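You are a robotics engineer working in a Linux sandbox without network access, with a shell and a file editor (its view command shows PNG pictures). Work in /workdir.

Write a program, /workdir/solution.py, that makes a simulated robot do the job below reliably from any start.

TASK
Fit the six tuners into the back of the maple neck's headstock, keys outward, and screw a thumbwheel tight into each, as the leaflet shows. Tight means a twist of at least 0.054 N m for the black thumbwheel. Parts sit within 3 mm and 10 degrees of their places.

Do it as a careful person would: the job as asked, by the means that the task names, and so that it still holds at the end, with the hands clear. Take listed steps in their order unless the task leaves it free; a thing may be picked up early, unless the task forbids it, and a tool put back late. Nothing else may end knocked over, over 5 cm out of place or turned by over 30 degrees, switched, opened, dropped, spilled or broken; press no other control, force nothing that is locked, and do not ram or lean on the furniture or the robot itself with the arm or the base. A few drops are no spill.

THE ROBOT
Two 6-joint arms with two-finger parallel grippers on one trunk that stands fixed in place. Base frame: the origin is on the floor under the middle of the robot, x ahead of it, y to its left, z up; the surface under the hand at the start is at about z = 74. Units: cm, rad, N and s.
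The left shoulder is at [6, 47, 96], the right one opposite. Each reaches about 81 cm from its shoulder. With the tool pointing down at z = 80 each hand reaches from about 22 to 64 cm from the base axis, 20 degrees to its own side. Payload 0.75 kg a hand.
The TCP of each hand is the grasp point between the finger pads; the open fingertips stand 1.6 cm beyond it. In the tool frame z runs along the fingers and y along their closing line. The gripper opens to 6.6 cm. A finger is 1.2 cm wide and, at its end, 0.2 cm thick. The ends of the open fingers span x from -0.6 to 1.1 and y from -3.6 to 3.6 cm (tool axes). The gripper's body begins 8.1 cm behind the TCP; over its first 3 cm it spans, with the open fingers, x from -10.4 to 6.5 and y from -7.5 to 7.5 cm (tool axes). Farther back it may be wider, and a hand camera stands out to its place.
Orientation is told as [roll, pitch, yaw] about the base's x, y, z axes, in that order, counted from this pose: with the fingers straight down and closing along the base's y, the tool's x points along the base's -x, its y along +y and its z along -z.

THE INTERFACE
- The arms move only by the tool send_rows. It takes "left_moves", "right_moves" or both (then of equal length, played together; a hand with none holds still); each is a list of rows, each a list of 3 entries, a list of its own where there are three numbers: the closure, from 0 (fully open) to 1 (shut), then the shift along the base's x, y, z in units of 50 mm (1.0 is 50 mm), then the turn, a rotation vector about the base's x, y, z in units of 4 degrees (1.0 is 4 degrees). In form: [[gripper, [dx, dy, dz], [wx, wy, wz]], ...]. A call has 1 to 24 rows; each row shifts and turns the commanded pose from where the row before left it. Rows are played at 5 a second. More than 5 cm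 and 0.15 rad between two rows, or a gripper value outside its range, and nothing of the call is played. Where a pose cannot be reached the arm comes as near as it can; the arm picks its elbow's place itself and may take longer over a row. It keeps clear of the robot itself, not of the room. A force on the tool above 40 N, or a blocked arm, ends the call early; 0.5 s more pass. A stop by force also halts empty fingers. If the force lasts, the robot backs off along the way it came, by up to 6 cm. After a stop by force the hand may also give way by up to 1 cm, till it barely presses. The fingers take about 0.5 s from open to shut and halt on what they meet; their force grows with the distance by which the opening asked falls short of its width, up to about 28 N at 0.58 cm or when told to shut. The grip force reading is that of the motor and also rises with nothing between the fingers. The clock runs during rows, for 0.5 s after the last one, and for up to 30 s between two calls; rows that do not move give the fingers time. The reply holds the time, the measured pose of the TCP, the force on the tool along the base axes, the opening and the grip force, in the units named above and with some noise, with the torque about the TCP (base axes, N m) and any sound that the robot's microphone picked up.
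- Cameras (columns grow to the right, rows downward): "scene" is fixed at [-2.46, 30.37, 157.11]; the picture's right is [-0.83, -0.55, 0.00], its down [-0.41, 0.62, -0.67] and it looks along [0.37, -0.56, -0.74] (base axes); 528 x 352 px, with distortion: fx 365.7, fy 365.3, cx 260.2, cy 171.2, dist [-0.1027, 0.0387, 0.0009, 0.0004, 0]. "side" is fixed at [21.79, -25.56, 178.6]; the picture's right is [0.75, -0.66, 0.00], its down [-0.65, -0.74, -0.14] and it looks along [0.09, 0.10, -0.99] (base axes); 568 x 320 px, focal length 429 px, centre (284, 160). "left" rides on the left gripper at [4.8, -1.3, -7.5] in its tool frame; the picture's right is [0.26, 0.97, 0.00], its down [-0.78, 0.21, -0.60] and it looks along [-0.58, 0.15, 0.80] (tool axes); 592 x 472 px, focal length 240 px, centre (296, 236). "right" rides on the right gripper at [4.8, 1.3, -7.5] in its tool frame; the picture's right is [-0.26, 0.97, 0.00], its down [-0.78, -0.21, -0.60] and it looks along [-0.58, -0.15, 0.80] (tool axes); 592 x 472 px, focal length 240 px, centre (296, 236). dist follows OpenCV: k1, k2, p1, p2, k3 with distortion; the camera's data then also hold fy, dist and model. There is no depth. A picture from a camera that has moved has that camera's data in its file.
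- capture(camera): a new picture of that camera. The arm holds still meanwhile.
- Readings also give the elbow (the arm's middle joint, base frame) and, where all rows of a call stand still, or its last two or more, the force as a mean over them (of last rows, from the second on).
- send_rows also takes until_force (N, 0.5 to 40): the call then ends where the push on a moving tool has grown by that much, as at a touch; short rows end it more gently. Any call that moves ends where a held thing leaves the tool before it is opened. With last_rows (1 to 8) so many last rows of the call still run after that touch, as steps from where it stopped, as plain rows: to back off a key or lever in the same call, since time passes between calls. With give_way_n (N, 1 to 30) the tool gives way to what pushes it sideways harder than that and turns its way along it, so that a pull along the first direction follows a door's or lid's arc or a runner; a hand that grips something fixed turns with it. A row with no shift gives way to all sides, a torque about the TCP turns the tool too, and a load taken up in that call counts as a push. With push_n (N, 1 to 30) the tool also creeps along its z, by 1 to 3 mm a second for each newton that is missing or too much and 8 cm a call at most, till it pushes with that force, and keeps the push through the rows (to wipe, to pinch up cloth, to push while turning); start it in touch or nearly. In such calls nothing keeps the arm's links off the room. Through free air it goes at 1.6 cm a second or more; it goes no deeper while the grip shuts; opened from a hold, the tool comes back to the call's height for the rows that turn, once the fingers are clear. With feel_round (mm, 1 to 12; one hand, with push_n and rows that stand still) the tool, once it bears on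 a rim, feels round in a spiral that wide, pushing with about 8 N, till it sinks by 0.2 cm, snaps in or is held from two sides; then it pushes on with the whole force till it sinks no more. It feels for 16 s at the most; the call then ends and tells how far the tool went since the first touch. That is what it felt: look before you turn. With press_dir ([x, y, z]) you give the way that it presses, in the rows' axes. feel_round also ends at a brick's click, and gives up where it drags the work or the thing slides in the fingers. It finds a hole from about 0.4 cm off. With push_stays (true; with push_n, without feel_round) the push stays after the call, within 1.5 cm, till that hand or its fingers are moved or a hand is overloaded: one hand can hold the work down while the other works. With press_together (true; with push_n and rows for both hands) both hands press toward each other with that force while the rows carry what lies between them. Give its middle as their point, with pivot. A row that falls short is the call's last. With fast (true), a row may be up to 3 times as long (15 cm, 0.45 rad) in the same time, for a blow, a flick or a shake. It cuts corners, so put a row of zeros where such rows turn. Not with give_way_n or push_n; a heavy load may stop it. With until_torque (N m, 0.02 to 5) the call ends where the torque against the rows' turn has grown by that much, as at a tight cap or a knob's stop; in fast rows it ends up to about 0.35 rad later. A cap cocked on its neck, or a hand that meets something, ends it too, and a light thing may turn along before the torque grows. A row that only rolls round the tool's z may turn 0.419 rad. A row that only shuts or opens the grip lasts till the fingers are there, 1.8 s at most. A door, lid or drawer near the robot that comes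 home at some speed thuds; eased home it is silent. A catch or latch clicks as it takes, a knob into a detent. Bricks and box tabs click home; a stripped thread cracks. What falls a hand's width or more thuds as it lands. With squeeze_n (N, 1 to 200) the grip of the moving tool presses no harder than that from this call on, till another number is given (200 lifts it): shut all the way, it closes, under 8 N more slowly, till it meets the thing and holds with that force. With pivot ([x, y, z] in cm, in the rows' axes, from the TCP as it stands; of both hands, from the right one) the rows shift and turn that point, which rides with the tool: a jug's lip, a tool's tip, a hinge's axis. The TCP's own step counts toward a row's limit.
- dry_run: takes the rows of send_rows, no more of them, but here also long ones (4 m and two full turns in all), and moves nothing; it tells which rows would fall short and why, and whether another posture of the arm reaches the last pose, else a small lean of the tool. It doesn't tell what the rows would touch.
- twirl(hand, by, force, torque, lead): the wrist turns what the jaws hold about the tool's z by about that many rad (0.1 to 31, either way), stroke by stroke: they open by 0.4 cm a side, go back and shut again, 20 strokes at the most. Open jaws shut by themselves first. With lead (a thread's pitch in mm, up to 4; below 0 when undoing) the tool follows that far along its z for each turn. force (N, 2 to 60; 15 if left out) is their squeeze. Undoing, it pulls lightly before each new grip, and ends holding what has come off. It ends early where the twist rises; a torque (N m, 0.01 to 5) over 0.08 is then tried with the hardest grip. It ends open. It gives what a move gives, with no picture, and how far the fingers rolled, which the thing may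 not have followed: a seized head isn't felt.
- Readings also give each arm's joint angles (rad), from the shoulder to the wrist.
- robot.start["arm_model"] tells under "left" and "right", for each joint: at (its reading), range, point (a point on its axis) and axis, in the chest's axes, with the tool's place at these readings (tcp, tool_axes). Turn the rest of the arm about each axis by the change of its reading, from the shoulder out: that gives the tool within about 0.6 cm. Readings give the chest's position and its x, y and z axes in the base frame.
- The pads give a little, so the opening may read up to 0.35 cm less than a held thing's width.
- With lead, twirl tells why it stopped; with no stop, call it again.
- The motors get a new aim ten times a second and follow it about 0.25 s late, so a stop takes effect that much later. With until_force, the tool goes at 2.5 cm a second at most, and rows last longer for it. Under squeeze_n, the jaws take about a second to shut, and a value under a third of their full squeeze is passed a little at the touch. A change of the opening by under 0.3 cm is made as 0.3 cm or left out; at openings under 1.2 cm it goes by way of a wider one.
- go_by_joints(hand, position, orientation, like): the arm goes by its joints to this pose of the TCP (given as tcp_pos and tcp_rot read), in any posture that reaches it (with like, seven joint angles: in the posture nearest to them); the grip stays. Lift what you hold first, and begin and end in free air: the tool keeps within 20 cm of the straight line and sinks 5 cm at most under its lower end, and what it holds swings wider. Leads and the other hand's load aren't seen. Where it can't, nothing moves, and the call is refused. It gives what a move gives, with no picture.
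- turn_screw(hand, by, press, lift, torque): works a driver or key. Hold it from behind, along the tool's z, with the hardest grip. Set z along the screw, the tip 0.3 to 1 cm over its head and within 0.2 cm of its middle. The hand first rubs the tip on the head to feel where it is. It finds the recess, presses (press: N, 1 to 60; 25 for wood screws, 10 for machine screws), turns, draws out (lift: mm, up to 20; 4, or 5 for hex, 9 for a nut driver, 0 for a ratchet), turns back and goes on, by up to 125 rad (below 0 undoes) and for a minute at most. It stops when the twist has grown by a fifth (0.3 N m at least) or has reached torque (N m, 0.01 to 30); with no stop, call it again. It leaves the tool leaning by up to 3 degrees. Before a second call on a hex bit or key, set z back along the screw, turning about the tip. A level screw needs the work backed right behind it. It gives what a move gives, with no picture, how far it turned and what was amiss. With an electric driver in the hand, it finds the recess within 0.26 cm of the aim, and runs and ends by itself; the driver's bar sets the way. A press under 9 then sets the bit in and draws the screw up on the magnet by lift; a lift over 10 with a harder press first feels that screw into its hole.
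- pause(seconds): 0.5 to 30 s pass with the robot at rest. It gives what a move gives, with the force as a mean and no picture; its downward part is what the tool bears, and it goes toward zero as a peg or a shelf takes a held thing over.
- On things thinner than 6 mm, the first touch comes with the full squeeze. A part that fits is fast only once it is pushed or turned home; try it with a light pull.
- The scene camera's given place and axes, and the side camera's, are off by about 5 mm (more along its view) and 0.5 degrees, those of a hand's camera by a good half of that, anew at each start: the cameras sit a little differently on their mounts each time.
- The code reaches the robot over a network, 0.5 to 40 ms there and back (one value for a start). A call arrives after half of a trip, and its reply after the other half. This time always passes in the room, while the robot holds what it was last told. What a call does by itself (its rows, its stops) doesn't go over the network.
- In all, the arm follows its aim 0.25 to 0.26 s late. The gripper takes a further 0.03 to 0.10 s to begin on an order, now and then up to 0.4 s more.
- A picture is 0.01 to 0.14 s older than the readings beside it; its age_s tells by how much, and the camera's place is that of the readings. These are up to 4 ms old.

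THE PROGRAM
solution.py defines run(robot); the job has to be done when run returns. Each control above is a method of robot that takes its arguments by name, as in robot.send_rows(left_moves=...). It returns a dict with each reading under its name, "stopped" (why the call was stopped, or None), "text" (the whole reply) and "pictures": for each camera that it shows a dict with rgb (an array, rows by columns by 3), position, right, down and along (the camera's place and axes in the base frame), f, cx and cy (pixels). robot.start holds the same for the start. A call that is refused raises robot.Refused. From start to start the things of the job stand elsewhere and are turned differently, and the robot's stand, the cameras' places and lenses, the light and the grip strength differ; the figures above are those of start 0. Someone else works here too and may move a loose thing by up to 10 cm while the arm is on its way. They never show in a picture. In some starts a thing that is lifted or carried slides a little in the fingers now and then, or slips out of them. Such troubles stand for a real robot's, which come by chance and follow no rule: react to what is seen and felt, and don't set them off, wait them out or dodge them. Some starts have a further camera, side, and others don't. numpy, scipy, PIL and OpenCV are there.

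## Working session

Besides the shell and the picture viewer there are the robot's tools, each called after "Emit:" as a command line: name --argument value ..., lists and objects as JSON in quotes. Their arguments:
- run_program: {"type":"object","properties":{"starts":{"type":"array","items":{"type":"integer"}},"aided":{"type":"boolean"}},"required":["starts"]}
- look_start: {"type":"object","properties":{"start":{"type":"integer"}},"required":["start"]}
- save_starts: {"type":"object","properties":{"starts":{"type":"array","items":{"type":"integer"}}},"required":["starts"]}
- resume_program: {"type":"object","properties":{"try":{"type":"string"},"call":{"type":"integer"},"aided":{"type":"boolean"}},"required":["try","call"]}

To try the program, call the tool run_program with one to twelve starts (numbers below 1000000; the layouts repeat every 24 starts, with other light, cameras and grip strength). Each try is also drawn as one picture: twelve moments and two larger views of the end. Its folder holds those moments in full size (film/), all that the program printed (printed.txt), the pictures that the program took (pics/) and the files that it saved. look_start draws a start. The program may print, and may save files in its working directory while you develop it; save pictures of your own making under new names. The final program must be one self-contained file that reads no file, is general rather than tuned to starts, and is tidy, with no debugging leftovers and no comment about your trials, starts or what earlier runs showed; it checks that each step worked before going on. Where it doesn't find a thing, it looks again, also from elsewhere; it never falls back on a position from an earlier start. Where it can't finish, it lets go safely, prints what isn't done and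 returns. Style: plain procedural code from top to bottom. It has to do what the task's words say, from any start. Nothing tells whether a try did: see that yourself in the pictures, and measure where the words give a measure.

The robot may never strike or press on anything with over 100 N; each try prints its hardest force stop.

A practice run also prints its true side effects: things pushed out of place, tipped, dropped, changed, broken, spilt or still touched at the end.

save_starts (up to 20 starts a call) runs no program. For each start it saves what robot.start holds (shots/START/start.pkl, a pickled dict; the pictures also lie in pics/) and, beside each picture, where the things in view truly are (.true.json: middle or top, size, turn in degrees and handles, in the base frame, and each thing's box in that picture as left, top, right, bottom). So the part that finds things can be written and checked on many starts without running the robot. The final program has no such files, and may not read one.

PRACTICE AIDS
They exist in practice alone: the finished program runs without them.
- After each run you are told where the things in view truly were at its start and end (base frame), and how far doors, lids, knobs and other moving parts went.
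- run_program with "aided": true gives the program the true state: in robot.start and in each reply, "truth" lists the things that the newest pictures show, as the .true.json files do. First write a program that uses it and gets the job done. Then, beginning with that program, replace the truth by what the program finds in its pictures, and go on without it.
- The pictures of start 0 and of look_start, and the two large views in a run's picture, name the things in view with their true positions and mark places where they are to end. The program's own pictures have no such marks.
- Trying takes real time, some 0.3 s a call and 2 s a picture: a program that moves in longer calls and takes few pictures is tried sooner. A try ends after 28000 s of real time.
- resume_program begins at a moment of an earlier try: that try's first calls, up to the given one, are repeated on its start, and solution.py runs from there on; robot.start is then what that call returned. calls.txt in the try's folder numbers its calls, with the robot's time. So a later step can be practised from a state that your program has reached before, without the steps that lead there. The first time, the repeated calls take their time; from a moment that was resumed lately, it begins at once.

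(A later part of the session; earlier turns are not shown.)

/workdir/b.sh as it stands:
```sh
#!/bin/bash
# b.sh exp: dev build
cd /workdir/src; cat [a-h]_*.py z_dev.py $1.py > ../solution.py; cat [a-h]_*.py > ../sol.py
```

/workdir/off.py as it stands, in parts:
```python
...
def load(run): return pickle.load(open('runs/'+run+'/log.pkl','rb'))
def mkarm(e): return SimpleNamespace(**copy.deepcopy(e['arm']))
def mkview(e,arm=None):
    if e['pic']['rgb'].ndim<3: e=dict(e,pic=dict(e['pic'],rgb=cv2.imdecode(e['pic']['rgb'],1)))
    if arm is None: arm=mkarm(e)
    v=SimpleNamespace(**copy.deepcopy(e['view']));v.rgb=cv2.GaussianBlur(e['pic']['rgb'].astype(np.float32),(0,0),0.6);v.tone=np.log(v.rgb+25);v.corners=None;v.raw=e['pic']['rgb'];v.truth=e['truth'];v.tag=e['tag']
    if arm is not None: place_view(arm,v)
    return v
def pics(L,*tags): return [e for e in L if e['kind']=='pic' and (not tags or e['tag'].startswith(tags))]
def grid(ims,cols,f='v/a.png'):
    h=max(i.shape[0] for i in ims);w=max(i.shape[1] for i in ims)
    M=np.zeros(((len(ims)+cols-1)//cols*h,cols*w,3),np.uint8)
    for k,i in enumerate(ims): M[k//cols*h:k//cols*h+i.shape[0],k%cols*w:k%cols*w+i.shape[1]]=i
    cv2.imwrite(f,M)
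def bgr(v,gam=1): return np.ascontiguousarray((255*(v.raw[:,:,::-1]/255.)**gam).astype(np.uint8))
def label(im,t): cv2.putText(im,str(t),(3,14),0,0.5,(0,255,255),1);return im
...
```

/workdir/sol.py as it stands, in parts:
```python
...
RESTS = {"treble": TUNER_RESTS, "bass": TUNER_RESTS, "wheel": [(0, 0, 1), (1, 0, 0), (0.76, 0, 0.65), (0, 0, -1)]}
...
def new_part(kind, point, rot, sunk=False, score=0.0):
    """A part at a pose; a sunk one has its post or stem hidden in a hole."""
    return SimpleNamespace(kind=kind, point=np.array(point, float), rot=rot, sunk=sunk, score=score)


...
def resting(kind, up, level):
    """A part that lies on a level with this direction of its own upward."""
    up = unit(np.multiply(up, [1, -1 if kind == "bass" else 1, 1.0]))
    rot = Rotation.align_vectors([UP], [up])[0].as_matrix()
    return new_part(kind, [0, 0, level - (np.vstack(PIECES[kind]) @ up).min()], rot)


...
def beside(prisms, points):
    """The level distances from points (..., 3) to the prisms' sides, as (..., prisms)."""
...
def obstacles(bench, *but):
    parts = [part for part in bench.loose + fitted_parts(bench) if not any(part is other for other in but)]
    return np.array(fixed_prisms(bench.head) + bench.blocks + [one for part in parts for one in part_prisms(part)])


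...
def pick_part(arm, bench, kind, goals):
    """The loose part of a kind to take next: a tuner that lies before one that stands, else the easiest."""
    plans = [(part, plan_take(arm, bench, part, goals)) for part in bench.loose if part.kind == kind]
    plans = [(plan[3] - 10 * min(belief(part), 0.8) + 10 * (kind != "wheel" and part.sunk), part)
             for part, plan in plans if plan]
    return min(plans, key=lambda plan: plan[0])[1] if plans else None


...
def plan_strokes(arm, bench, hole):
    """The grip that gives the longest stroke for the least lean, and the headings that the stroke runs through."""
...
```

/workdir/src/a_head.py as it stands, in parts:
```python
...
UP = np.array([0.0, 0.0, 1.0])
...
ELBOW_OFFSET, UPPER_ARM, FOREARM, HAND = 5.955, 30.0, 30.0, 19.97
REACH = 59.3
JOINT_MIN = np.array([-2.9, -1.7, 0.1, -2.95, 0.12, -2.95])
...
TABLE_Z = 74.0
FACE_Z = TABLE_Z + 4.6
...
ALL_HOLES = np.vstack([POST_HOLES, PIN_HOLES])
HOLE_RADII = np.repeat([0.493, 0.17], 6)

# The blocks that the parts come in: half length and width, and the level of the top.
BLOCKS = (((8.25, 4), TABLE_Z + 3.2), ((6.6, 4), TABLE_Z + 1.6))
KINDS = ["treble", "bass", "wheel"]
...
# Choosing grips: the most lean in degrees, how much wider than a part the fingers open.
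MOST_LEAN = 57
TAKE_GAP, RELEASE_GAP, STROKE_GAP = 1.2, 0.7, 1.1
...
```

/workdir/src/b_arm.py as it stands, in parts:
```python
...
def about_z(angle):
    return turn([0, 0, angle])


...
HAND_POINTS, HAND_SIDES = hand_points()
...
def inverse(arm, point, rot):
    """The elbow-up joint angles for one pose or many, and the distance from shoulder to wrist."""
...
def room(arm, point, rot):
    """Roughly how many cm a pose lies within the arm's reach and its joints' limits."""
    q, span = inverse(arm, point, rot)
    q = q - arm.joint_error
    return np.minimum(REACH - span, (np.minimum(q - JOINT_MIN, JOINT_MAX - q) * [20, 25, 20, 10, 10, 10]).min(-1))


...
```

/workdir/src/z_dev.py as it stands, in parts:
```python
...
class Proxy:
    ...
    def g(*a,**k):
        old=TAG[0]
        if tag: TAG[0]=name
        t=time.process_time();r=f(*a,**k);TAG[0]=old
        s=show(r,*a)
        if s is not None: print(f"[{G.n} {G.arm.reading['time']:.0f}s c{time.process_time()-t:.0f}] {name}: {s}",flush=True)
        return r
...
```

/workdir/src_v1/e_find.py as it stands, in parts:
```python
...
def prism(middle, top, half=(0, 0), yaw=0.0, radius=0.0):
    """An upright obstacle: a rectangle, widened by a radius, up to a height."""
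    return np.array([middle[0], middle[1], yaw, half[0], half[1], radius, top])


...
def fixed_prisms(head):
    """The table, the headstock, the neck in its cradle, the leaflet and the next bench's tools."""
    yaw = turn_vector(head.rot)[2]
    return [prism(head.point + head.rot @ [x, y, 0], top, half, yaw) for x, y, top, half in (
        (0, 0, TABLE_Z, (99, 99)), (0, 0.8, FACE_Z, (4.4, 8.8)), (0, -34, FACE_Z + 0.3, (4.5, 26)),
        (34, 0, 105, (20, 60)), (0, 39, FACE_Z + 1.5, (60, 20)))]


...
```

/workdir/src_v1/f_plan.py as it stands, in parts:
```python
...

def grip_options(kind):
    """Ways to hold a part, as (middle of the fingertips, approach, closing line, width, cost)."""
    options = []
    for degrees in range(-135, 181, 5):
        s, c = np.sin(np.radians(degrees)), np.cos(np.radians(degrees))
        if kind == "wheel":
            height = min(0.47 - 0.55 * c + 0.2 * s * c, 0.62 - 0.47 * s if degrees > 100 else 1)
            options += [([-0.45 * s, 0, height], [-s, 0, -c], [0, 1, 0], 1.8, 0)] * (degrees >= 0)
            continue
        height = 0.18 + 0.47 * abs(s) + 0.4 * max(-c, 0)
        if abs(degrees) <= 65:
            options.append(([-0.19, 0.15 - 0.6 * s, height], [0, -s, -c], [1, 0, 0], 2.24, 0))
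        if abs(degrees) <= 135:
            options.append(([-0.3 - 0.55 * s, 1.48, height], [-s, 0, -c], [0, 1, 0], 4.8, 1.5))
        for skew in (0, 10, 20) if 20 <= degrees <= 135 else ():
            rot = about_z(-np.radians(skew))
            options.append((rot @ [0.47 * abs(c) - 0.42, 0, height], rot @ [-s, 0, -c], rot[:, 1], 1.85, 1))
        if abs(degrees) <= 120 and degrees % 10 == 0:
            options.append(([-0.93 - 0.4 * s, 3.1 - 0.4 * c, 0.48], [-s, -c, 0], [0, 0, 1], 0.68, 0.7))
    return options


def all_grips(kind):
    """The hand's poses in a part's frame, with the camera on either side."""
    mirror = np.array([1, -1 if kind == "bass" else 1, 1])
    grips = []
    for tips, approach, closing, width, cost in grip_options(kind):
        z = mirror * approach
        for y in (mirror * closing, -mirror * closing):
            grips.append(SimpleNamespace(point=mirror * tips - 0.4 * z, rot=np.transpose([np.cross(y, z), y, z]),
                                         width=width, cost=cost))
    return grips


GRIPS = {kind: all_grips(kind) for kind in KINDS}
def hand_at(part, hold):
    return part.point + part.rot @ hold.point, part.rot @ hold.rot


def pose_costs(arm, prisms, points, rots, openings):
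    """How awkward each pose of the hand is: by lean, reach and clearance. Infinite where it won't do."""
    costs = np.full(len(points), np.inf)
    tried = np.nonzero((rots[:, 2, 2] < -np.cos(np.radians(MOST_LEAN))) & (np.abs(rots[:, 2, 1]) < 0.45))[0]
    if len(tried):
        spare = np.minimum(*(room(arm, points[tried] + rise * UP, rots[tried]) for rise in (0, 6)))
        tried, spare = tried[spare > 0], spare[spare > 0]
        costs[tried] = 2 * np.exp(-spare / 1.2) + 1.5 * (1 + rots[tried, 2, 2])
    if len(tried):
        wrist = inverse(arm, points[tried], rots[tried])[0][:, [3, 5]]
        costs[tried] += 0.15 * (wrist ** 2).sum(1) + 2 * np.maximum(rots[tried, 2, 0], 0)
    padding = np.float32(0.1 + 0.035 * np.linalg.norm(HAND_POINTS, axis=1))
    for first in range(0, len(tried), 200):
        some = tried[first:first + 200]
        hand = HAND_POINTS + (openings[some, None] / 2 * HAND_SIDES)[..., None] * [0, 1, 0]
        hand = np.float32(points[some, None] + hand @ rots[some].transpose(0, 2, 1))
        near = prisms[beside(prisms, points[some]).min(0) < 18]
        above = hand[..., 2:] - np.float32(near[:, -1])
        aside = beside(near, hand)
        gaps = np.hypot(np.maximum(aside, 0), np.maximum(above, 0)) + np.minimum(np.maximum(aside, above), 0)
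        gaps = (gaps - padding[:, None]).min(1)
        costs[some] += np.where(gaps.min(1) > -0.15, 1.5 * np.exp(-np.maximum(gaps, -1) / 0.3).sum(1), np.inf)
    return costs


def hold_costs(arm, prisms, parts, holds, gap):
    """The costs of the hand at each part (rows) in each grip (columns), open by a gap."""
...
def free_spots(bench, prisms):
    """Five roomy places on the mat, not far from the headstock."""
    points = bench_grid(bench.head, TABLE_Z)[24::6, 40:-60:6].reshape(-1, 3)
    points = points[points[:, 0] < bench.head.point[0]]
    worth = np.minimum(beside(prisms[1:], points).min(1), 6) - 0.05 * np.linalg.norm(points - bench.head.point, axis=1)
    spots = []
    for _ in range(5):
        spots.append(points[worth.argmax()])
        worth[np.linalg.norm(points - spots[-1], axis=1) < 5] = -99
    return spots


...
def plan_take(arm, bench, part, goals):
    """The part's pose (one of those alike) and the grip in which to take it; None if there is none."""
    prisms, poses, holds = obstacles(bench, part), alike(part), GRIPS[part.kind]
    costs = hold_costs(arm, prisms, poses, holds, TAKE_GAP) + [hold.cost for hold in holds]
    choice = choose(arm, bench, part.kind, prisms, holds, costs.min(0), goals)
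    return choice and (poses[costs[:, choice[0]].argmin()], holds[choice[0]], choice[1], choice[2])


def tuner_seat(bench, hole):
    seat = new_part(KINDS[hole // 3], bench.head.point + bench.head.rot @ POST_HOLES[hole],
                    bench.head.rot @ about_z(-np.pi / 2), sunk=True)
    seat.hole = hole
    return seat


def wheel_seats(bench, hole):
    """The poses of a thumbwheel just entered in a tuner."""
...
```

Emit:
run_program --starts '[4]'

```text
start 4: the program ran to its end; ended at 214 s after 136 calls; force stops 0; side effects: none; picture: runs/026_start4/film.png
truly, at the start (base frame, cm): treble side tuner middle [43.1, 3.8, 76.6], turned -88.0 degrees; treble side tuner middle [43.4, -1.7, 76.6], turned -88.0 degrees; treble side tuner middle [43.6, -7.2, 76.6], turned -88.0 degrees; bass side tuner middle [35.8, 3.5, 76.6], turned -88.0 degrees; bass side tuner middle [36.0, -2.0, 76.6], turned -88.0 degrees; bass side tuner middle [36.3, -7.5, 76.6], turned -88.0 degrees; black thumbwheel middle [29.0, -26.9, 74.8], turned -49.0 degrees; black thumbwheel middle [34.0, -29.1, 75.6], turned -123.0 degrees; black thumbwheel middle [46.0, -42.0, 74.8], turned 51.0 degrees; black thumbwheel middle [32.7, -40.8, 74.8], turned -32.0 degrees; black thumbwheel middle [30.6, -15.2, 74.8], turned 65.0 degrees; black thumbwheel middle [47.1, -31.1, 74.8], turned -91.0 degrees; tuner block middle [39.7, -2.0, 75.6], turned -88.0 degrees; thumbwheel block middle [38.3, -27.0, 74.8], turned -90.0 degrees; maple guitar neck middle [54.3, -29.2, 77.6], turned -90.0 degrees; red tape gun middle [45.7, 19.4, 76.9], turned 2.0 degrees
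truly, at the end (base frame, cm): treble side tuner middle [43.1, 3.8, 76.6], turned -88.0 degrees; treble side tuner middle [43.4, -1.7, 76.6], turned -88.0 degrees; treble side tuner middle [43.6, -7.2, 76.6], turned -88.0 degrees; bass side tuner middle [35.8, 3.5, 76.6], turned -88.0 degrees; bass side tuner middle [36.0, -2.0, 76.6], turned -88.0 degrees; bass side tuner middle [36.3, -7.5, 76.6], turned -88.0 degrees; black thumbwheel middle [29.0, -26.9, 74.8], turned -49.0 degrees; black thumbwheel middle [34.0, -29.1, 75.6], turned -123.0 degrees; black thumbwheel middle [46.0, -42.0, 74.8], turned 51.0 degrees; black thumbwheel middle [32.7, -40.8, 74.8], turned -32.0 degrees; black thumbwheel middle [30.6, -15.2, 74.8], turned 65.0 degrees; black thumbwheel middle [47.1, -31.1, 74.8], turned -91.0 degrees; thumbwheel block middle [38.3, -27.0, 74.8], turned -90.0 degrees; maple guitar neck middle [54.3, -29.2, 77.6], turned -90.0 degrees; brown carton right bottom flap middle [34.8, 39.0, 74.4], turned to -0.0 degrees (shut 90.0, open 0.0); brown carton back bottom flap middle [34.4, 42.5, 75.1], turned to 0.0 degrees (shut 90.0, open 0.0)
truly, parts that move: brown carton right bottom flap turns from 90 (shut) to 0 (open) degrees: -0 at the start, -0 to -0 on the way, -0 at the end; brown carton back bottom flap turns from 90 (shut) to 0 (open) degrees: 0 at the start, 0 to 0 on the way, 0 at the end
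```

```bash
cd /workdir; cat runs/026_start4/o.txt
```

```text
0 5 1 [-0.1  0.4 -0.8  0.3] [-1.1 -0.9 -0.9  0.2] [-0.4 -0.5 -1.9  0.3] [0.9 0.3 2.  0.5] [-0.4 -0.2 -1.2  0.3] [-1.2 -0.6 -0.7  0.2]
0 1 1 [ 0.3 -0.9 -1.4  0.1] [-1.5 -1.2 -1.   0.2] [-0.   0.3  1.1  0.6] [0.7 1.4 2.9 0.6] [-0.3  0.7  0.7  0.4] [-0.9 -0.3  1.6  0.2]
0 0 4 [-0.2 -0.8 -1.3  0.2] [-0.4  0.7 -0.2  0.2] [-0.4  0.7 -0.2  0.2] [-1.  -0.8 -3.1  0.3] [-0.4 -0.5  1.3  0.5] [-1.5 -0.8 -2.3  0.4]
1 0 0 [-0.  -1.3  1.6  0.2] [-0.  -0.5  2.   0.4] [-0.  -0.5  2.   0.4] [ 0.1 -0.2 -0.   0.4] [ 0.1 -0.2 -0.   0.4] [-0.1 -1.3  0.   0.2]
1 2 0 [-0.3  0.9  2.6  0.1] [ 0.9 -1.1  0.4  0.2] [-0.2  0.3  1.4  0.2] [-0.6  0.   1.4  0.3] [-0.6  0.   1.4  0.3] [-0.7 -1.1  0.6  0.1]
1 5 0 [ 0.2 -0.7  0.4  0.2] [ 0.9 -1.4 -3.9  0.4] [ 0.4 -0.2  0.6  0.4] [ 0.3 -0.3 -0.9  0.1] [ 0.3 -0.3 -0.9  0.1] [-0.5 -1.1 -2.3  0.2]
2 1 0 [-0.1  0.9  1.7  0.2] [ 1.2 -0.5 -0.5  0.2] [ 0.3 -0.2 -0.6  0. ] [0.7 0.2 0.9 0.2] [0.7 0.2 0.9 0.2] [-1.2 -0.8 -1.7  0.1]
2 0 0 [ 0.6 -0.4  1.8  0.2] [0.6 0.5 1.2 0.2] [0.6 0.5 1.2 0.2] [0.2 0.2 1.  0.2] [0.2 0.2 1.  0.2] [ 0.1 -0.5 -1.   0.3]
2 2 1 [-1.3 -0.6  0.3  0.1] [0.4 0.8 0.9 0.3] [ 0.2 -0.6  0.8  0.2] [ 0.6  1.  -0.4  0.3] [ 0.6  0.5 -0.4  0.2] [ 0.4 -0.9 -1.   0.1]
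3 3 4 [-0.1  0.3  1.2  0.1] [0.7 0.7 1.3 0.4] [-0.1  0.4  0.2  0.6] [1.6 0.1 0.7 0.3] [-0.1 -0.2  0.   0.1] [ 0.9 -0.3 -1.5  0.3]
3 1 1 [-0.9  1.1  1.6  0.2] [1.8 1.4 0.7 0.3] [ 0.1 -0.5  0.1  0.3] [1.1 1.1 0.6 0.2] [-0.   0.1 -0.4  0.1] [-1.1 -1.2 -0.6  0.4]
3 2 6 [-0.5 -0.   0.1  0.1] [1.3 1.6 0.1 0.4] [-0.3  0.1  0.   0.4] [0.5 0.9 0.8 0.3] [0.9 0.7 0.2 0.6] [-0.5 -1.6 -1.4  0.4]
4 2 1 [1.3 0.4 1.5 0.4] [ 2.6 -0.8  2.6  0.7] [-0.4 -0.4 -0.3  0.4] [ 2.7 -0.   2.3  0.4] [ 0.1 -0.1  0.3  0.5] [ 0.4  0.2 -0.9  0.4]
4 4 1 [0.6 0.8 1.5 0.1] [ 1.4 -0.1  1.8  0.3] [-0.3 -0.1 -0.3  0.6] [ 1.7 -0.7 -0.1  0.3] [-0.2  0.2 -0.7  0.4] [ 0.9 -0.3  0.7  0.3]
4 4 5 [ 1.5 -0.5  1.3  0.5] [ 0.4 -1.4  0.4  0.6] [-0.1  0.2  0.   0.5] [2.7 0.8 1.9 0.6] [0.5 0.3 0.3 0.4] [-0.   0.3 -0.6  0.3]
```

```bash
cd /workdir; cat t40.py; echo ----; cat t34.py | head -40; echo; python3 - <<'E'
import json
for s in (12,2):
    T=json.load(open(f'/workdir/shots/{s}/pics/000_scene.true.json'))
    T=T if isinstance(T,list) else T.get('things',T)
    print(T[0])
E
```

```text
from off import *
L=load('020_start1');e=[e for e in L if e['kind']=='mark'][-1];arm=mkarm(e);b=e['bench']
for h in range(6):
    b.wheels[h]=new_part('wheel',tuner_seat(b,h).point+1.4*UP,np.eye(3),True)
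for h in range(6):
    hold,H=plan_strokes(arm,b,h);print(h,np.degrees(np.arccos(-hold.rot[2,2])),H[[0,-1]],turning_pose(np.zeros(3),hold,0)[1][:,0])
    print(np.array([joints_for(arm,*turning_pose(b.wheels[h].point,hold,x)) for x in H[[0,len(H)//2,-1]]]))
----
from off import *
import os
def desc(R): return f"h{np.degrees(np.arctan2(R[1,2],R[0,2])):.0f} l{np.degrees(np.arccos(-R[2,2])):.0f} {'flip' if R[2,0]>.05 else ''} side{np.degrees(np.arcsin(R[2,1])):.0f}"
for s in eval(sys.argv[1]):
    L,arm,head=cached(f'018_start{s}');f=f'runs/018_start{s}/bench.pkl'
    if not os.path.exists(f):
        V=[mkview(e,arm) for e in pics(L,'survey')]
        bench=SimpleNamespace(head=head,blocks=find_blocks(V,head),tuners=[None]*6,wheels=[None]*6);bench.loose=find_parts(V,bench);pickle.dump(bench,open(f,'wb'))
    bench=pickle.load(open(f,'rb'))
    print(s,[b[[0,1,6]].round(1).tolist() for b in bench.blocks],[f"{p.kind[0]}{belief(p):.2f}" for p in bench.loose])
    for p in bench.loose:
        if p.kind=='wheel':
            bench.tuners[2]=tuner_seat(bench,2);goals=wheel_seats(bench,2)
        else: goals=[tuner_seat(bench,k) for k in range(6) if KINDS[k//3]==p.kind]
        t=time.time();r=plan_take(arm,bench,p,goals);bench.tuners[2]=None
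        if r is None: print('  ',p.kind,p.point.round(1),p.rot[2].round(1),'NONE',round(time.time()-t,1));continue
        q,h,g,c=r
        print('  ',p.kind,p.point.round(1),p.rot[2].round(1),f'w{h.width} cost {c:.1f}',desc(hand_at(q,h)[1]),'->',getattr(g,'hole',g.point.round(0)),desc(hand_at(g,h)[1]),round(time.time()-t,1))

{'name': 'treble side tuner', 'centre': [45.1, 6.9, 75.3], 'size': [2.8, 4.8, 4.0], 'yaw': -3.0, 'tilt': 90, 'foot_top_z': [73.5, 77.0], 'box': [220, 288, 244, 309]}
{'name': 'treble side tuner', 'centre': [37.0, -1.8, 75.3], 'size': [2.8, 4.8, 4.0], 'yaw': 97.0, 'tilt': 90, 'foot_top_z': [73.5, 77.0], 'box': [278, 261, 298, 283]}
```

```bash
cd /workdir; python3 - <<'E'
def sub(p,a,b,n=1):
    s=open(p).read();assert s.count(a)>=1,(p,a);open(p,'w').write(s.replace(a,b) if n==0 else s.replace(a,b,n))
sub('src/a_head.py','REACH = 59.3','REACH = 60.2')
sub('src/a_head.py','MOST_LEAN = 57','MOST_LEAN = 67')
sub('src/e_find.py','''    """The table, the headstock, the neck in its cradle, the leaflet and the next bench's tools."""''','''    """The table, the headstock, the neck in its cradle, the leaflet, the next bench's tools and the wall."""''')
sub('src/e_find.py','''(0, 39, FACE_Z + 1.5, (60, 20)))]''','''(0, 39, FACE_Z + 1.5, (60, 20)), (0, WALL_Y - 20, 200, (99, 20)))]''')
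sub('src/a_head.py','''HOLE_RADII = np.repeat([0.493, 0.17], 6)
''','''HOLE_RADII = np.repeat([0.493, 0.17], 6)
WALL_Y = -56
''')
p='src/f_plan.py';s=open(p).read()
s=s.replace('''        if abs(degrees) <= 65:
            options.append(([-0.19, 0.15 - 0.6 * s, height], [0, -s, -c], [1, 0, 0], 2.24, 0))
''','''        if -65 <= degrees <= 60:
            options.append(([-0.19, 0.15 - 0.6 * s, height], [0, -s, -c], [1, 0, 0], 2.24, 0))
        if -65 <= degrees <= -30:
            rot = about_z(np.radians(30))
            options.append((rot @ [-0.26, -0.6 * s, height], rot @ [0, -s, -c], rot[:, 0], 2.38, 2))
''')
a=s.index('def pose_costs');b=s.index('    padding =')
s=s[:a]+'''def pose_costs(arm, prisms, points, rots, openings):
    """How awkward each pose of the hand is: by lean, reach and clearance. Infinite where it won't do."""
    costs = np.full(len(points), np.inf)
    lean, askew = np.degrees(np.arccos(np.clip(-rots[:, 2, 2], -1, 1))), np.abs(rots[:, 2, 1])
    tried = np.nonzero((lean < MOST_LEAN) & (askew < 0.6))[0]
    if len(tried):
        spare = np.minimum(*(room(arm, points[tried] + rise * UP, rots[tried]) for rise in (0, 6)))
        wrist = inverse(arm, points[tried], rots[tried])[0][:, [3, 5]]
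        costs[tried] = np.where(spare > 0, 4 * np.exp(-np.abs(spare) / 1.2) + 0.15 * (wrist ** 2).sum(1), np.inf)
    costs += (lean / 60) ** 2 + 0.1 * np.maximum(lean - 55, 0) + 20 * np.maximum(askew - 0.4, 0)
    costs += 2 * np.maximum(rots[:, 2, 0], 0)
    tried = np.nonzero(np.isfinite(costs))[0]
'''+s[b:]
s=s.replace('''        costs[some] += np.where(gaps.min(1) > -0.15, 1.5 * np.exp(-np.maximum(gaps, -1) / 0.3).sum(1), np.inf)''','''        costs[some] += np.where(gaps.min(1) > -0.35, 1.5 * np.exp(-np.maximum(gaps, -1) / 0.3).sum(1), np.inf)
        costs[some] += 25 * np.maximum(-0.1 - gaps.min(1), 0)''')
s=s.replace("[24::6, 40:-60:6]","[24::6, 80:-40:6]")
open(p,'w').write(s)
E
./b.sh x3; cat > t51.py <<'E'
from off import *
import json,glob
np.set_printoptions(precision=1)
def desc(R): return f"h{np.degrees(np.arctan2(R[1,2],R[0,2])):.0f}l{np.degrees(np.arccos(-R[2,2])):.0f}{'F' if R[2,0]>.05 else ''}"
def truth(s):
    T={}
    for f in glob.glob(f'shots/{s}/pics/*.true.json'):
        for t in json.load(open(f)): T[t['name'],tuple(t['centre'])]=t
    return list(T.values())
def bench_of(s):
    T=truth(s);n=[t for t in T if 'neck' in t['name']][0]
    b=SimpleNamespace(head=SimpleNamespace(point=np.r_[np.add(n['centre'][:2],[0,24.2]),FACE_Z],rot=np.eye(3)),blocks=[],loose=[],tuners=[None]*6,wheels=[None]*6,setbacks=0,luck=np.random.default_rng(0))
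    for t in T:
        nm=t['name'];c=np.array(t['centre']);yaw=np.radians(t['yaw'])
        if nm.endswith('block'): k=int(nm.startswith('thumb'));b.blocks.append(prism(c,BLOCKS[k][1],BLOCKS[k][0],yaw))
        elif 'side tuner' in nm or nm.startswith('black thumb'):
            kind={'t':'treble','b':'bass'}[nm[0]] if 'tuner' in nm else 'wheel';off=np.array([-.4,1.45*(1 if kind=='treble' else -1),-.6])*(kind!='wheel')
            if t['tilt']<10 and c[2]>75.2: R=about_z(yaw);b.loose.append(new_part(kind,c-R@off,R,True,1));continue
            O=[resting(kind,u,TABLE_Z) for u in RESTS[kind]]
            p=min(O,key=lambda p:abs((p.point+p.rot@off)[2]-c[2])+abs(np.degrees(np.arccos(p.rot[2,2]))-t['tilt'])/30)
            R=about_z(yaw-np.arctan2(p.rot[1,0],p.rot[0,0]))@p.rot;b.loose.append(new_part(kind,np.r_[(c-R@off)[:2],p.point[2]],R,False,1))
    return b
if __name__=='__main__':
  arm=mkarm(load('023_start4')[0]);arm.joint_error=np.zeros(6)
  for s in eval(sys.argv[1]):
    b=bench_of(s);o=[];t0=time.time()
    for it in range(22):
        empty=[h for h in range(6) if b.tuners[h] is None]
        if empty: kind=KINDS[empty[0]//3];goals=[tuner_seat(b,h) for h in empty if KINDS[h//3]==kind]
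        else:
            hs=[h for h in (2,1,0,5,4,3) if b.wheels[h] is None]
            if not hs: break
            kind='wheel';goals=wheel_seats(b,hs[0])
        part=pick_part(arm,b,kind,goals)
        if part is None: o.append(f'NONE {kind} {[p.point for p in b.loose if p.kind==kind]}');break
        pose,hold,tg,c=plan_take(arm,b,part,goals);b.loose=[p for p in b.loose if p is not part]
        o.append(f"{kind[0]}{'' if part.sunk else '_'}{hold.width}/{c:.0f}>{tg.hole if tg.sunk else 'S'}"+(f"({desc(hand_at(pose,hold)[1])},{desc(hand_at(tg,hold)[1])})" if c>9 else ''))
        if not tg.sunk: tg.score=1;b.loose.append(tg)
        elif kind!='wheel': b.tuners[tg.hole]=tg
        else:
            b.wheels[tg.hole]=new_part('wheel',tg.point-.3*UP,np.eye(3),True)
            if len(sys.argv)>2:
                r=plan_strokes(arm,b,tg.hole);o[-1]+=f"[{r and (round(np.degrees(np.arccos(-r[0].rot[2,2]))),round(r[1][0]-r[1][-1]))}]"
    print(s,f'{time.time()-t0:.0f}s',' '.join(o),flush=True)
E
(python3 t51.py "range(0,12)" > o1.txt & python3 t51.py "range(12,24)" > o2.txt; wait); cat o1.txt o2.txt
```

```text
Traceback (most recent call last):
  File "/workdir/t51.py", line 26, in <module>
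    b=bench_of(s);o=[];t0=time.time()
  File "/workdir/t51.py", line 11, in bench_of
    T=truth(s);n=[t for t in T if 'neck' in t['name']][0]
  File "/workdir/t51.py", line 8, in truth
    for t in json.load(open(f)): T[t['name'],tuple(t['centre'])]=t
                                   ~^^^^^^^^
TypeError: string indices must be integers, not 'str'
Traceback (most recent call last):
  File "/workdir/t51.py", line 26, in <module>
    b=bench_of(s);o=[];t0=time.time()
  File "/workdir/t51.py", line 11, in bench_of
    T=truth(s);n=[t for t in T if 'neck' in t['name']][0]
  File "/workdir/t51.py", line 8, in truth
    for t in json.load(open(f)): T[t['name'],tuple(t['centre'])]=t
                                   ~^^^^^^^^
TypeError: string indices must be integers, not 'str'
```

```bash
cd /workdir; sed -i "s/for t in json.load(open(f)): /for t in json.load(open(f))['things']: /" t51.py; (python3 t51.py "range(0,12)" > o1.txt & python3 t51.py "range(12,24)" > o2.txt; wait); cat o1.txt o2.txt
```

```text
0 6s t_1.85/12>S(h118l11,h116l11) t_1.85/6>0 t2.24/6>1 t2.24/7>2 b_1.85/13>S(h23l19,h-144l19) b_1.85/6>5 b2.24/3>3 b2.24/5>4 w_1.8/3>2 w_1.8/3>1 w_1.8/3>0 w_1.8/3>5 w_1.8/3>4 w_1.8/3>3
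1 3s t2.24/4>0 t2.24/5>1 t2.24/7>2 b2.24/3>3 b2.24/5>4 b4.8/6>5 w_1.8/3>2 w_1.8/3>1 w_1.8/3>0 w_1.8/3>5 w_1.8/3>4 w_1.8/2>3
2 2s t2.38/8>0 NONE treble [array([37.4, -0.2, 75.4]), array([54.5, -5.7, 77.2])]
3 3s t2.24/4>0 t2.24/5>1 t2.24/7>2 b2.24/3>3 b2.24/5>4 b4.8/6>5 w_1.8/3>2 w_1.8/3>1 w_1.8/3>0 w_1.8/3>5 w_1.8/3>4 w_1.8/3>3
4 3s t2.24/4>0 t2.24/5>1 t2.24/7>2 b2.24/3>3 b2.24/5>4 b4.8/6>5 w_1.8/3>2 w_1.8/3>1 w_1.8/3>0 w_1.8/3>5 w_1.8/3>4 w1.8/4>3
5 4s t_1.85/12>S(h78l14,h52l14) t_1.85/6>0 t2.24/6>1 t2.24/8>2 b2.24/3>3 b2.24/5>4 b2.24/6>5 w_1.8/4>2 w_1.8/3>1 w_1.8/3>0 w_1.8/3>5 w_1.8/3>4 w_1.8/3>3
6 5s t2.24/4>0 t2.24/6>1 t2.24/8>2 b_1.85/11>S(h98l11,h112l11) b_1.85/6>5 b2.24/3>3 b2.24/5>4 w_1.8/3>2 w_1.8/3>1 w_1.8/3>0 w_1.8/3>5 w_1.8/3>4 w_1.8/2>3
7 2s t2.38/8>0 t2.38/23>1(h35l50,h30l50) NONE treble [array([ 51.8, -11.9,  77.2])]
8 5s t2.24/3>0 t2.24/4>2 t2.24/4>1 b_1.85/9>5(h-110l36F,h90l55) b2.24/3>3 b2.24/4>4 w_1.8/2>2 w_1.8/2>1 w_1.8/2>0 w_1.8/2>5 w_1.8/2>4 w_1.8/1>3
9 3s t2.24/4>0 t2.24/6>1 t2.24/7>2 b2.24/3>3 b2.24/5>4 b2.24/6>5 w_1.8/3>2 w_1.8/3>1 w_1.8/2>0 w_1.8/3>5 w_1.8/3>4 w_1.8/2>3
10 5s t_0.68/11>S(h145l1,h-171l1) t_1.85/6>0 t2.24/5>1 t2.24/7>2 b_1.85/12>S(h99l11,h112l11) b_1.85/6>5 b2.24/3>3 b2.24/5>4 w_1.8/4>2 w_1.8/3>1 w_1.8/3>0 w_1.8/3>5 w_1.8/3>4 w_1.8/3>3
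11 5s t2.24/4>0 t2.24/6>1 t2.24/7>2 b2.24/4>3 b_0.68/14>S(h8l31,h111l31) b_1.85/7>5 b2.24/5>4 w_1.8/3>2 w_1.8/3>1 w_1.8/3>0 w_1.8/3>5 w_1.8/3>4 w_1.8/3>3
12 0s t2.24/4>0 t2.24/6>1 NONE treble [array([46.6,  6.2, 75.4])]
13 3s t2.24/4>0 t2.24/6>1 t2.24/7>2 b2.24/3>3 b2.24/5>5 b1.85/5>4 w_1.8/3>2 w_1.8/3>1 w_1.8/2>0 w_1.8/3>5 w_1.8/3>4 w_1.8/3>3
14 0s t_1.85/6>0 t2.24/6>1 NONE treble [array([43.7,  1.2, 75.4])]
15 5s t_1.85/12>S(h43l14,h132l14) t_1.85/6>0 t2.24/6>1 t2.24/7>2 b2.24/3>3 b2.24/5>4 b2.24/6>5 w_1.8/3>2 w_1.8/3>1 w_1.8/3>0 w_1.8/3>5 w_1.8/3>4 NONE wheel [array([ 43. , -21.3,  74.9])]
16 3s t2.24/4>0 t2.24/5>1 t2.24/8>2 b2.24/3>3 b2.24/5>4 b4.8/6>5 w_1.8/3>2 w_1.8/3>1 w_1.8/3>0 w_1.8/3>5 w_1.8/3>4 w_1.8/2>3
17 4s t2.24/4>0 t2.24/6>1 t2.24/7>2 b_0.68/12>S(h99l19,h6l19) b_1.85/7>5 b2.24/4>3 b2.24/5>4 w_1.8/3>2 w_1.8/3>1 w_1.8/3>0 w_1.8/3>5 w_1.8/3>4 w_1.8/3>3
18 4s t_1.85/7>0 t2.24/5>1 t2.24/7>2 b_0.68/13>S(h62l19,h-39l19) b_1.85/6>5 b2.24/3>3 b2.24/5>4 w_1.8/3>2 w_1.8/3>1 w_1.8/3>0 w_1.8/3>5 w_1.8/3>4 w_1.8/3>3
19 3s t2.24/3>0 t2.24/4>1 t2.24/5>2 b2.24/3>3 b2.24/4>5 b2.24/4>4 w_1.8/3>2 w_1.8/2>1 w_1.8/2>0 w_1.8/3>5 w_1.8/3>4 w_1.8/2>3
20 7s t_0.68/13>S(h64l19,h129l19) t_1.85/6>0 t2.24/6>1 t2.24/7>2 b2.24/3>3 b_0.68/14>S(h99l29,h6l29) b_1.85/7>5 b2.24/5>4 w_1.8/4>2 w_1.8/3>1 w_1.8/3>0 w_1.8/3>5 w_1.8/3>4 w_1.8/3>3
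21 6s t_1.85/12>0(h-13l46,h90l45F) t2.24/6>1 t2.24/7>2 b_1.85/11>S(h110l11,h142l11) b_1.85/6>5 b2.24/3>3 b2.24/5>4 w_1.8/3>2 w_1.8/3>1 w_1.8/3>0 w_1.8/3>5 w_1.8/3>4 w1.8/4>3
22 3s t2.24/4>0 t2.24/6>1 t2.24/7>2 b2.24/4>3 b2.24/5>5 b1.85/5>4 w_1.8/4>2 w_1.8/3>1 w_1.8/3>0 w_1.8/3>5 w_1.8/3>4 w_1.8/3>3
23 5s t2.24/4>0 t2.24/6>1 t2.24/7>2 b_1.85/13>S(h29l18,h157l18) b_1.85/6>5 b2.24/3>3 b2.24/5>4 w_1.8/4>2 w_1.8/3>1 w_1.8/3>0 w_1.8/3>5 w_1.8/3>4 w_1.8/3>3
```

```bash
cd /workdir; cat > t52.py <<'E'
from t51 import *
ims=[]
for s in eval(sys.argv[1]):
    b=bench_of(s);im=np.full((620,480,3),255,np.uint8);o=b.head.point[:2]
    X,Y=np.meshgrid(np.arange(480)/12-30+o[0],22-np.arange(620)/12+o[1]);P=np.dstack([X,Y,X*0])
    for pr in sorted(obstacles(b)[1:],key=lambda p:p[-1]):
        m=beside([pr],P)[...,0]<0;h=np.clip((pr[-1]-74)/6,0,1);im[m]=(255*(1-h),200-100*h,60+190*h)
    for p in b.loose:
        c=(int((p.point[0]-o[0]+30)*12),int((22-p.point[1]+o[1])*12));cv2.putText(im,p.kind[0]+('' if p.sunk else str(p.rot[2].round(1))),c,0,.4,(0,0,0))
    ims.append(label(im,s))
grid(ims,3)
E
python3 t52.py "(12,14,15,2,7,11)"
```

```text
(no output)
```

View /workdir/v/a.png

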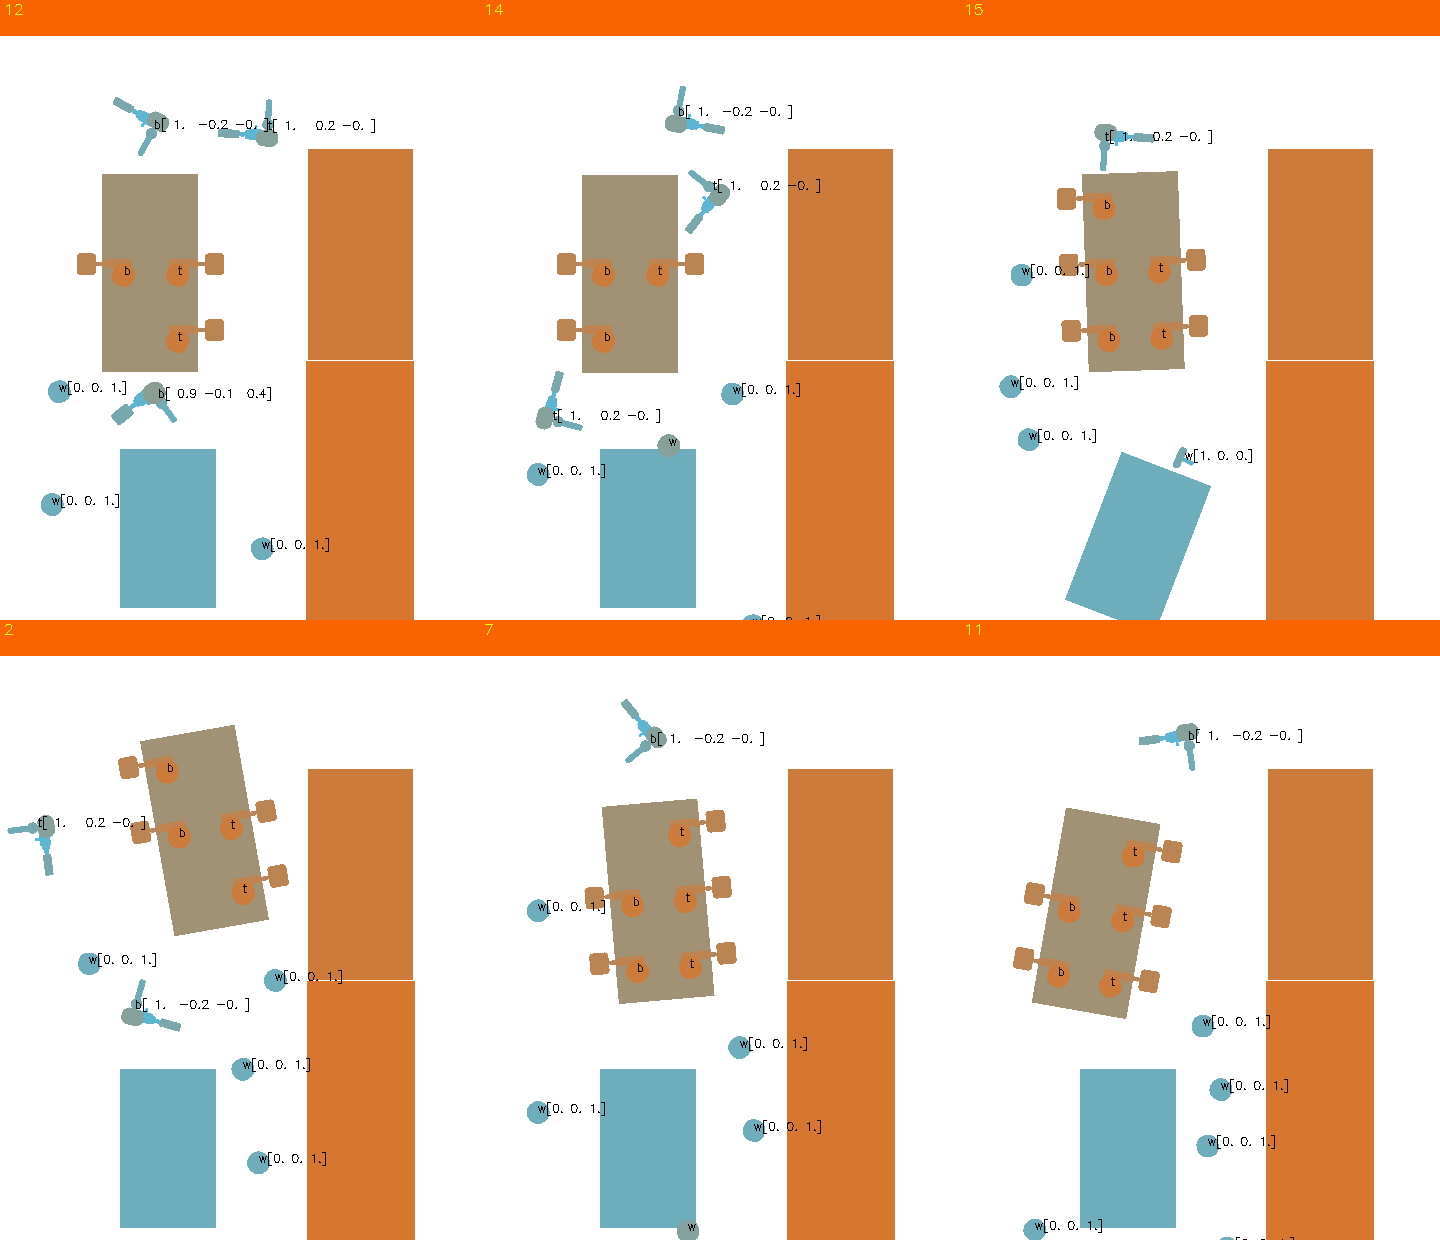

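```bash
cd /workdir; python3 - <<'E'
p='src/f_plan.py';s=open(p).read()
a=s.index('def grip_options');b=s.index('def all_grips')
s=s[:a]+'''def wheel_grips():
    """Ways to hold a thumbwheel, as (middle of the fingertips, approach, closing line, width, cost)."""
    options = [([0.33, 0, 0.47], [-1, 0, 0], [0, 0, 1], 0.66, 2)]
    for degrees in range(0, 181, 5):
        s, c = np.sin(np.radians(degrees)), np.cos(np.radians(degrees))
        height = min(0.47 - 0.55 * c + 0.2 * s * c, 0.62 - 0.47 * s if degrees > 100 else 1)
        options.append(([-0.45 * s, 0, height], [-s, 0, -c], [0, 1, 0], 1.8, 0))
    return options


def tuner_grips():
    """The same for a tuner: by the box's face or corner, end to end, by the drum, the key or the post."""
    options = []
    for degrees in range(-135, 136, 5):
        s, c = np.sin(np.radians(degrees)), np.cos(np.radians(degrees))
        height = 0.18 + 0.47 * abs(s) + 0.4 * max(-c, 0)
        if -65 <= degrees <= 60:
            options.append(([-0.19, 0.15 - 0.6 * s, height], [0, -s, -c], [1, 0, 0], 2.24, 0))
        if -65 <= degrees <= -30:
            rot = about_z(np.radians(30))
            options.append((rot @ [-0.26, -0.6 * s, height], rot @ [0, -s, -c], rot[:, 0], 2.38, 2))
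        options.append(([-0.3 - 0.55 * s, 1.48, height], [-s, 0, -c], [0, 1, 0], 4.8, 1.5))
        for skew in (0, 10, 20) if degrees >= 20 else ():
            rot = about_z(-np.radians(skew))
            options.append((rot @ [0.47 * abs(c) - 0.42, 0, height], rot @ [-s, 0, -c], rot[:, 1], 1.85, 1))
        if abs(degrees) <= 120 and degrees % 10 == 0:
            options.append(([-0.93 - 0.4 * s, 3.1 - 0.4 * c, 0.48], [-s, -c, 0], [0, 0, 1], 0.68, 0.7))
        for skew in (-40, -25, -10, 5, 20, 155, 170, 185, 200, 215) if 50 <= degrees and degrees % 10 == 0 else ():
            rot = about_z(-np.radians(skew))
            options.append((rot @ [-0.4 * s, 0, -1.75 - 0.4 * c], rot @ [-s, 0, -c], rot[:, 1], 0.5, 2))
    return options


'''+s[b:]
s=s.replace('in grip_options(kind):','in wheel_grips() if kind == "wheel" else tuner_grips():')
open(p,'w').write(s)
E
./b.sh x3; python3 t51.py "(12,14,15)"; cat > t53.py <<'E'
from t51 import *
arm=mkarm(load('023_start4')[0]);arm.joint_error=np.zeros(6)
np.set_printoptions(precision=2)
def detail(b,part,hold,gap,P):
    p,R=hand_at(part,hold);H=p+(HAND_POINTS+((hold.width+gap)/2*HAND_SIDES)[:,None]*[0,1,0])@R.T
    ab=H[:,2:]-P[:,-1];sd=beside(P,H);g=np.hypot(np.maximum(sd,0),np.maximum(ab,0))+np.minimum(np.maximum(sd,ab),0)-(0.1+.035*np.linalg.norm(HAND_POINTS,axis=1))[:,None]
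    i,j=np.unravel_index(g.argmin(),g.shape);return f"w{hold.width} {desc(R)} room{min(room(arm,p,R),room(arm,p+6*UP,R)):.2f} gap{g.min():.2f} pt{HAND_POINTS[i]} pr{P[j][[0,1,6]]}"
for s in (2,7):
  b=bench_of(s)
  for h in (2,1,0,5):
    seat=tuner_seat(b,h);P=obstacles(b);G=GRIPS[seat.kind];c=hold_costs(arm,P,[seat],G,RELEASE_GAP)[0]
    for k in np.argsort(c)[:3]:
        print(s,h,f'{c[k]:.1f}',detail(b,seat,G[k],RELEASE_GAP,P))
        if h==2:
            for p in b.loose:
                if p.kind==seat.kind and p.sunk: Q=obstacles(b,p);print('       take',p.point,hold_costs(arm,Q,[p],[G[k]],TAKE_GAP)[0],detail(b,p,G[k],TAKE_GAP,Q))
E
python3 t53.py
```

```text
12 13s t_0.5/14>S(h62l33,h-106l33) t_1.85/6>0 t2.24/6>1 t2.24/7>2 b_1.85/12>S(h92l18,h82l18) b_1.85/6>5 b2.24/3>3 b_0.5/15>S(h82l4,h142l20F) b_1.85/7>4 w_1.8/4>2 w_1.8/3>1 w_1.8/3>0 w_1.8/3>5 w_1.8/3>4 w_1.8/3>3
14 0s t_1.85/6>0 t2.24/6>1 NONE treble [array([43.7,  1.2, 75.4])]
15 7s t_1.85/12>S(h43l14,h132l14) t_1.85/6>0 t2.24/6>1 t2.24/7>2 b2.24/3>3 b2.24/5>4 b2.24/6>5 w_1.8/3>2 w_1.8/3>1 w_1.8/3>0 w_1.8/3>5 w_1.8/3>4 w_0.66/11>S(h155l0,h120l0) w_1.8/5>3
2 2 inf w4.8 h-90l135 room-32.92 gap-11.37 pt[  3.   -3.  -19.2] pr[64.3 -5.  74. ]
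       take [53.54 -0.35 77.2 ] [inf] w4.8 h-80l135 room-24.00 gap-12.77 pt[  3.   -3.  -19.2] pr[64.3 -5.  74. ]
       take [54.54 -5.75 77.2 ] [inf] w4.8 h-80l135 room-20.68 gap-12.77 pt[  3.   -3.  -19.2] pr[64.3 -5.  74. ]
2 2 inf w4.8 h-90l135F room-32.79 gap-13.88 pt[-12.3  -3.  -13.5] pr[64.3 -5.  74. ]
       take [53.54 -0.35 77.2 ] [inf] w4.8 h-80l135F room-23.90 gap-15.28 pt[-12.3  -3.  -13.5] pr[64.3 -5.  74. ]
       take [54.54 -5.75 77.2 ] [inf] w4.8 h-80l135F room-20.61 gap-15.28 pt[-12.3  -3.  -13.5] pr[64.3 -5.  74. ]
2 2 inf w4.8 h-90l130 room-33.27 gap-10.29 pt[  3.   -3.  -19.2] pr[64.3 -5.  74. ]
       take [53.54 -0.35 77.2 ] [inf] w4.8 h-80l130 room-24.23 gap-11.69 pt[  3.   -3.  -19.2] pr[64.3 -5.  74. ]
       take [54.54 -5.75 77.2 ] [inf] w4.8 h-80l130 room-20.84 gap-11.69 pt[  3.   -3.  -19.2] pr[64.3 -5.  74. ]
2 1 3.3 w2.38 h30l50 room1.45 gap0.03 pt[ 0.49 -0.4   0.42] pr[64.3 -4.2 78.6]
2 1 4.0 w2.38 h30l55 room1.04 gap0.03 pt[ 0.49 -0.4   0.42] pr[64.3 -4.2 78.6]
2 1 7.5 w2.38 h30l55F room0.82 gap0.03 pt[-0.49 -0.4   0.42] pr[64.3 -4.2 78.6]
2 0 2.4 w2.38 h30l45 room2.74 gap0.03 pt[ 0.49 -0.4   0.42] pr[64.3 -4.2 78.6]
2 0 3.2 w2.38 h30l40 room1.28 gap0.03 pt[ 0.49 -0.4   0.42] pr[64.3 -4.2 78.6]
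2 0 3.4 w2.38 h30l50 room1.40 gap0.03 pt[ 0.49 -0.4   0.42] pr[64.3 -4.2 78.6]
2 5 inf w4.8 h-90l135F room-27.39 gap-13.88 pt[-12.3  -3.  -13.5] pr[64.3 -5.  74. ]
2 5 inf w4.8 h-90l135 room-27.53 gap-11.37 pt[  3.   -3.  -19.2] pr[64.3 -5.  74. ]
2 5 inf w4.8 h-90l130F room-27.78 gap-13.71 pt[-12.3  -3.  -13.5] pr[64.3 -5.  74. ]
7 2 inf w4.8 h-90l135 room-32.92 gap-11.37 pt[  3.   -3.  -19.2] pr[64.3 -5.  74. ]
       take [50.89 -0.92 77.2 ] [inf] w4.8 h-85l135 room-22.89 gap-12.77 pt[  3.   -3.  -19.2] pr[64.3 -5.  74. ]
       take [51.39 -6.42 77.2 ] [inf] w4.8 h-85l135 room-19.19 gap-12.77 pt[  3.   -3.  -19.2] pr[64.3 -5.  74. ]
       take [ 51.79 -11.92  77.2 ] [inf] w4.8 h-85l135 room-15.65 gap-12.77 pt[  3.   -3.  -19.2] pr[64.3 -5.  74. ]
7 2 inf w4.8 h-90l135F room-32.79 gap-13.88 pt[-12.3  -3.  -13.5] pr[64.3 -5.  74. ]
       take [50.89 -0.92 77.2 ] [inf] w4.8 h-85l135F room-22.77 gap-15.28 pt[-12.3  -3.  -13.5] pr[64.3 -5.  74. ]
       take [51.39 -6.42 77.2 ] [inf] w4.8 h-85l135F room-19.09 gap-15.28 pt[-12.3  -3.  -13.5] pr[64.3 -5.  74. ]
       take [ 51.79 -11.92  77.2 ] [inf] w4.8 h-85l135F room-15.58 gap-15.28 pt[-12.3  -3.  -13.5] pr[64.3 -5.  74. ]
7 2 inf w4.8 h-90l130 room-33.27 gap-10.29 pt[  3.   -3.  -19.2] pr[64.3 -5.  74. ]
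       take [50.89 -0.92 77.2 ] [inf] w4.8 h-85l130 room-23.19 gap-11.69 pt[  3.   -3.  -19.2] pr[64.3 -5.  74. ]
       take [51.39 -6.42 77.2 ] [inf] w4.8 h-85l130 room-19.42 gap-11.69 pt[  3.   -3.  -19.2] pr[64.3 -5.  74. ]
       take [ 51.79 -11.92  77.2 ] [inf] w4.8 h-85l130 room-15.81 gap-11.69 pt[  3.   -3.  -19.2] pr[64.3 -5.  74. ]
7 1 3.3 w2.38 h30l50 room1.45 gap0.03 pt[ 0.49 -0.4   0.42] pr[64.3 -4.2 78.6]
7 1 4.0 w2.38 h30l55 room1.04 gap0.03 pt[ 0.49 -0.4   0.42] pr[64.3 -4.2 78.6]
7 1 25.9 w2.38 h30l50F room0.43 gap-0.30 pt[-10.7  -1.  -11. ] pr[ 53.28 -10.86  78.05]
7 0 2.4 w2.38 h30l45 room2.74 gap0.03 pt[ 0.49 -0.4   0.42] pr[64.3 -4.2 78.6]
7 0 3.2 w2.38 h30l40 room1.28 gap0.03 pt[ 0.49 -0.4   0.42] pr[64.3 -4.2 78.6]
7 0 3.4 w2.38 h30l50 room1.40 gap0.03 pt[ 0.49 -0.4   0.42] pr[64.3 -4.2 78.6]
7 5 inf w4.8 h-90l135F room-27.39 gap-13.88 pt[-12.3  -3.  -13.5] pr[64.3 -5.  74. ]
7 5 inf w4.8 h-90l135 room-27.53 gap-11.37 pt[  3.   -3.  -19.2] pr[64.3 -5.  74. ]
7 5 inf w4.8 h-90l130F room-27.78 gap-13.71 pt[-12.3  -3.  -13.5] pr[64.3 -5.  74. ]
```

```bash
cd /workdir; python3 - <<'E'
from off import *
import glob
L=load('018_start2');P=pics(L);print([(k,e['tag']) for k,e in enumerate(P)])
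ims=[cv2.resize(cv2.imread(f'shots/{s}/pics/000_scene.png')[40:260,60:380],None,fx=2.2,fy=2.2,interpolation=cv2.INTER_CUBIC) for s in (2,7)]
S=[e for e in P if e['tag']=='survey']
ims+=[bgr(mkview(e),.7) for e in (S[-1],S[-2])]
grid(ims,2)
E
```

```text
[(0, 'find'), (1, 'head'), (2, 'head'), (3, 'head'), (4, 'head'), (5, 'head'), (6, 'head'), (7, 'head'), (8, 'survey'), (9, 'survey'), (10, 'survey'), (11, 'survey'), (12, 'survey'), (13, 'survey'), (14, 'survey'), (15, 'survey'), (16, 'survey'), (17, 'survey'), (18, 'tuner'), (19, 'tuner'), (20, 'tuner'), (21, 'tuner'), (22, 'tuner'), (23, 'tuner'), (24, 'tuner'), (25, 'tuner'), (26, 'tuner'), (27, 'tuner'), (28, 'tuner'), (29, 'tuner'), (30, 'wheel'), (31, 'wheel'), (32, 'wheel'), (33, 'wheel'), (34, 'wheel'), (35, 'wheel')]
```

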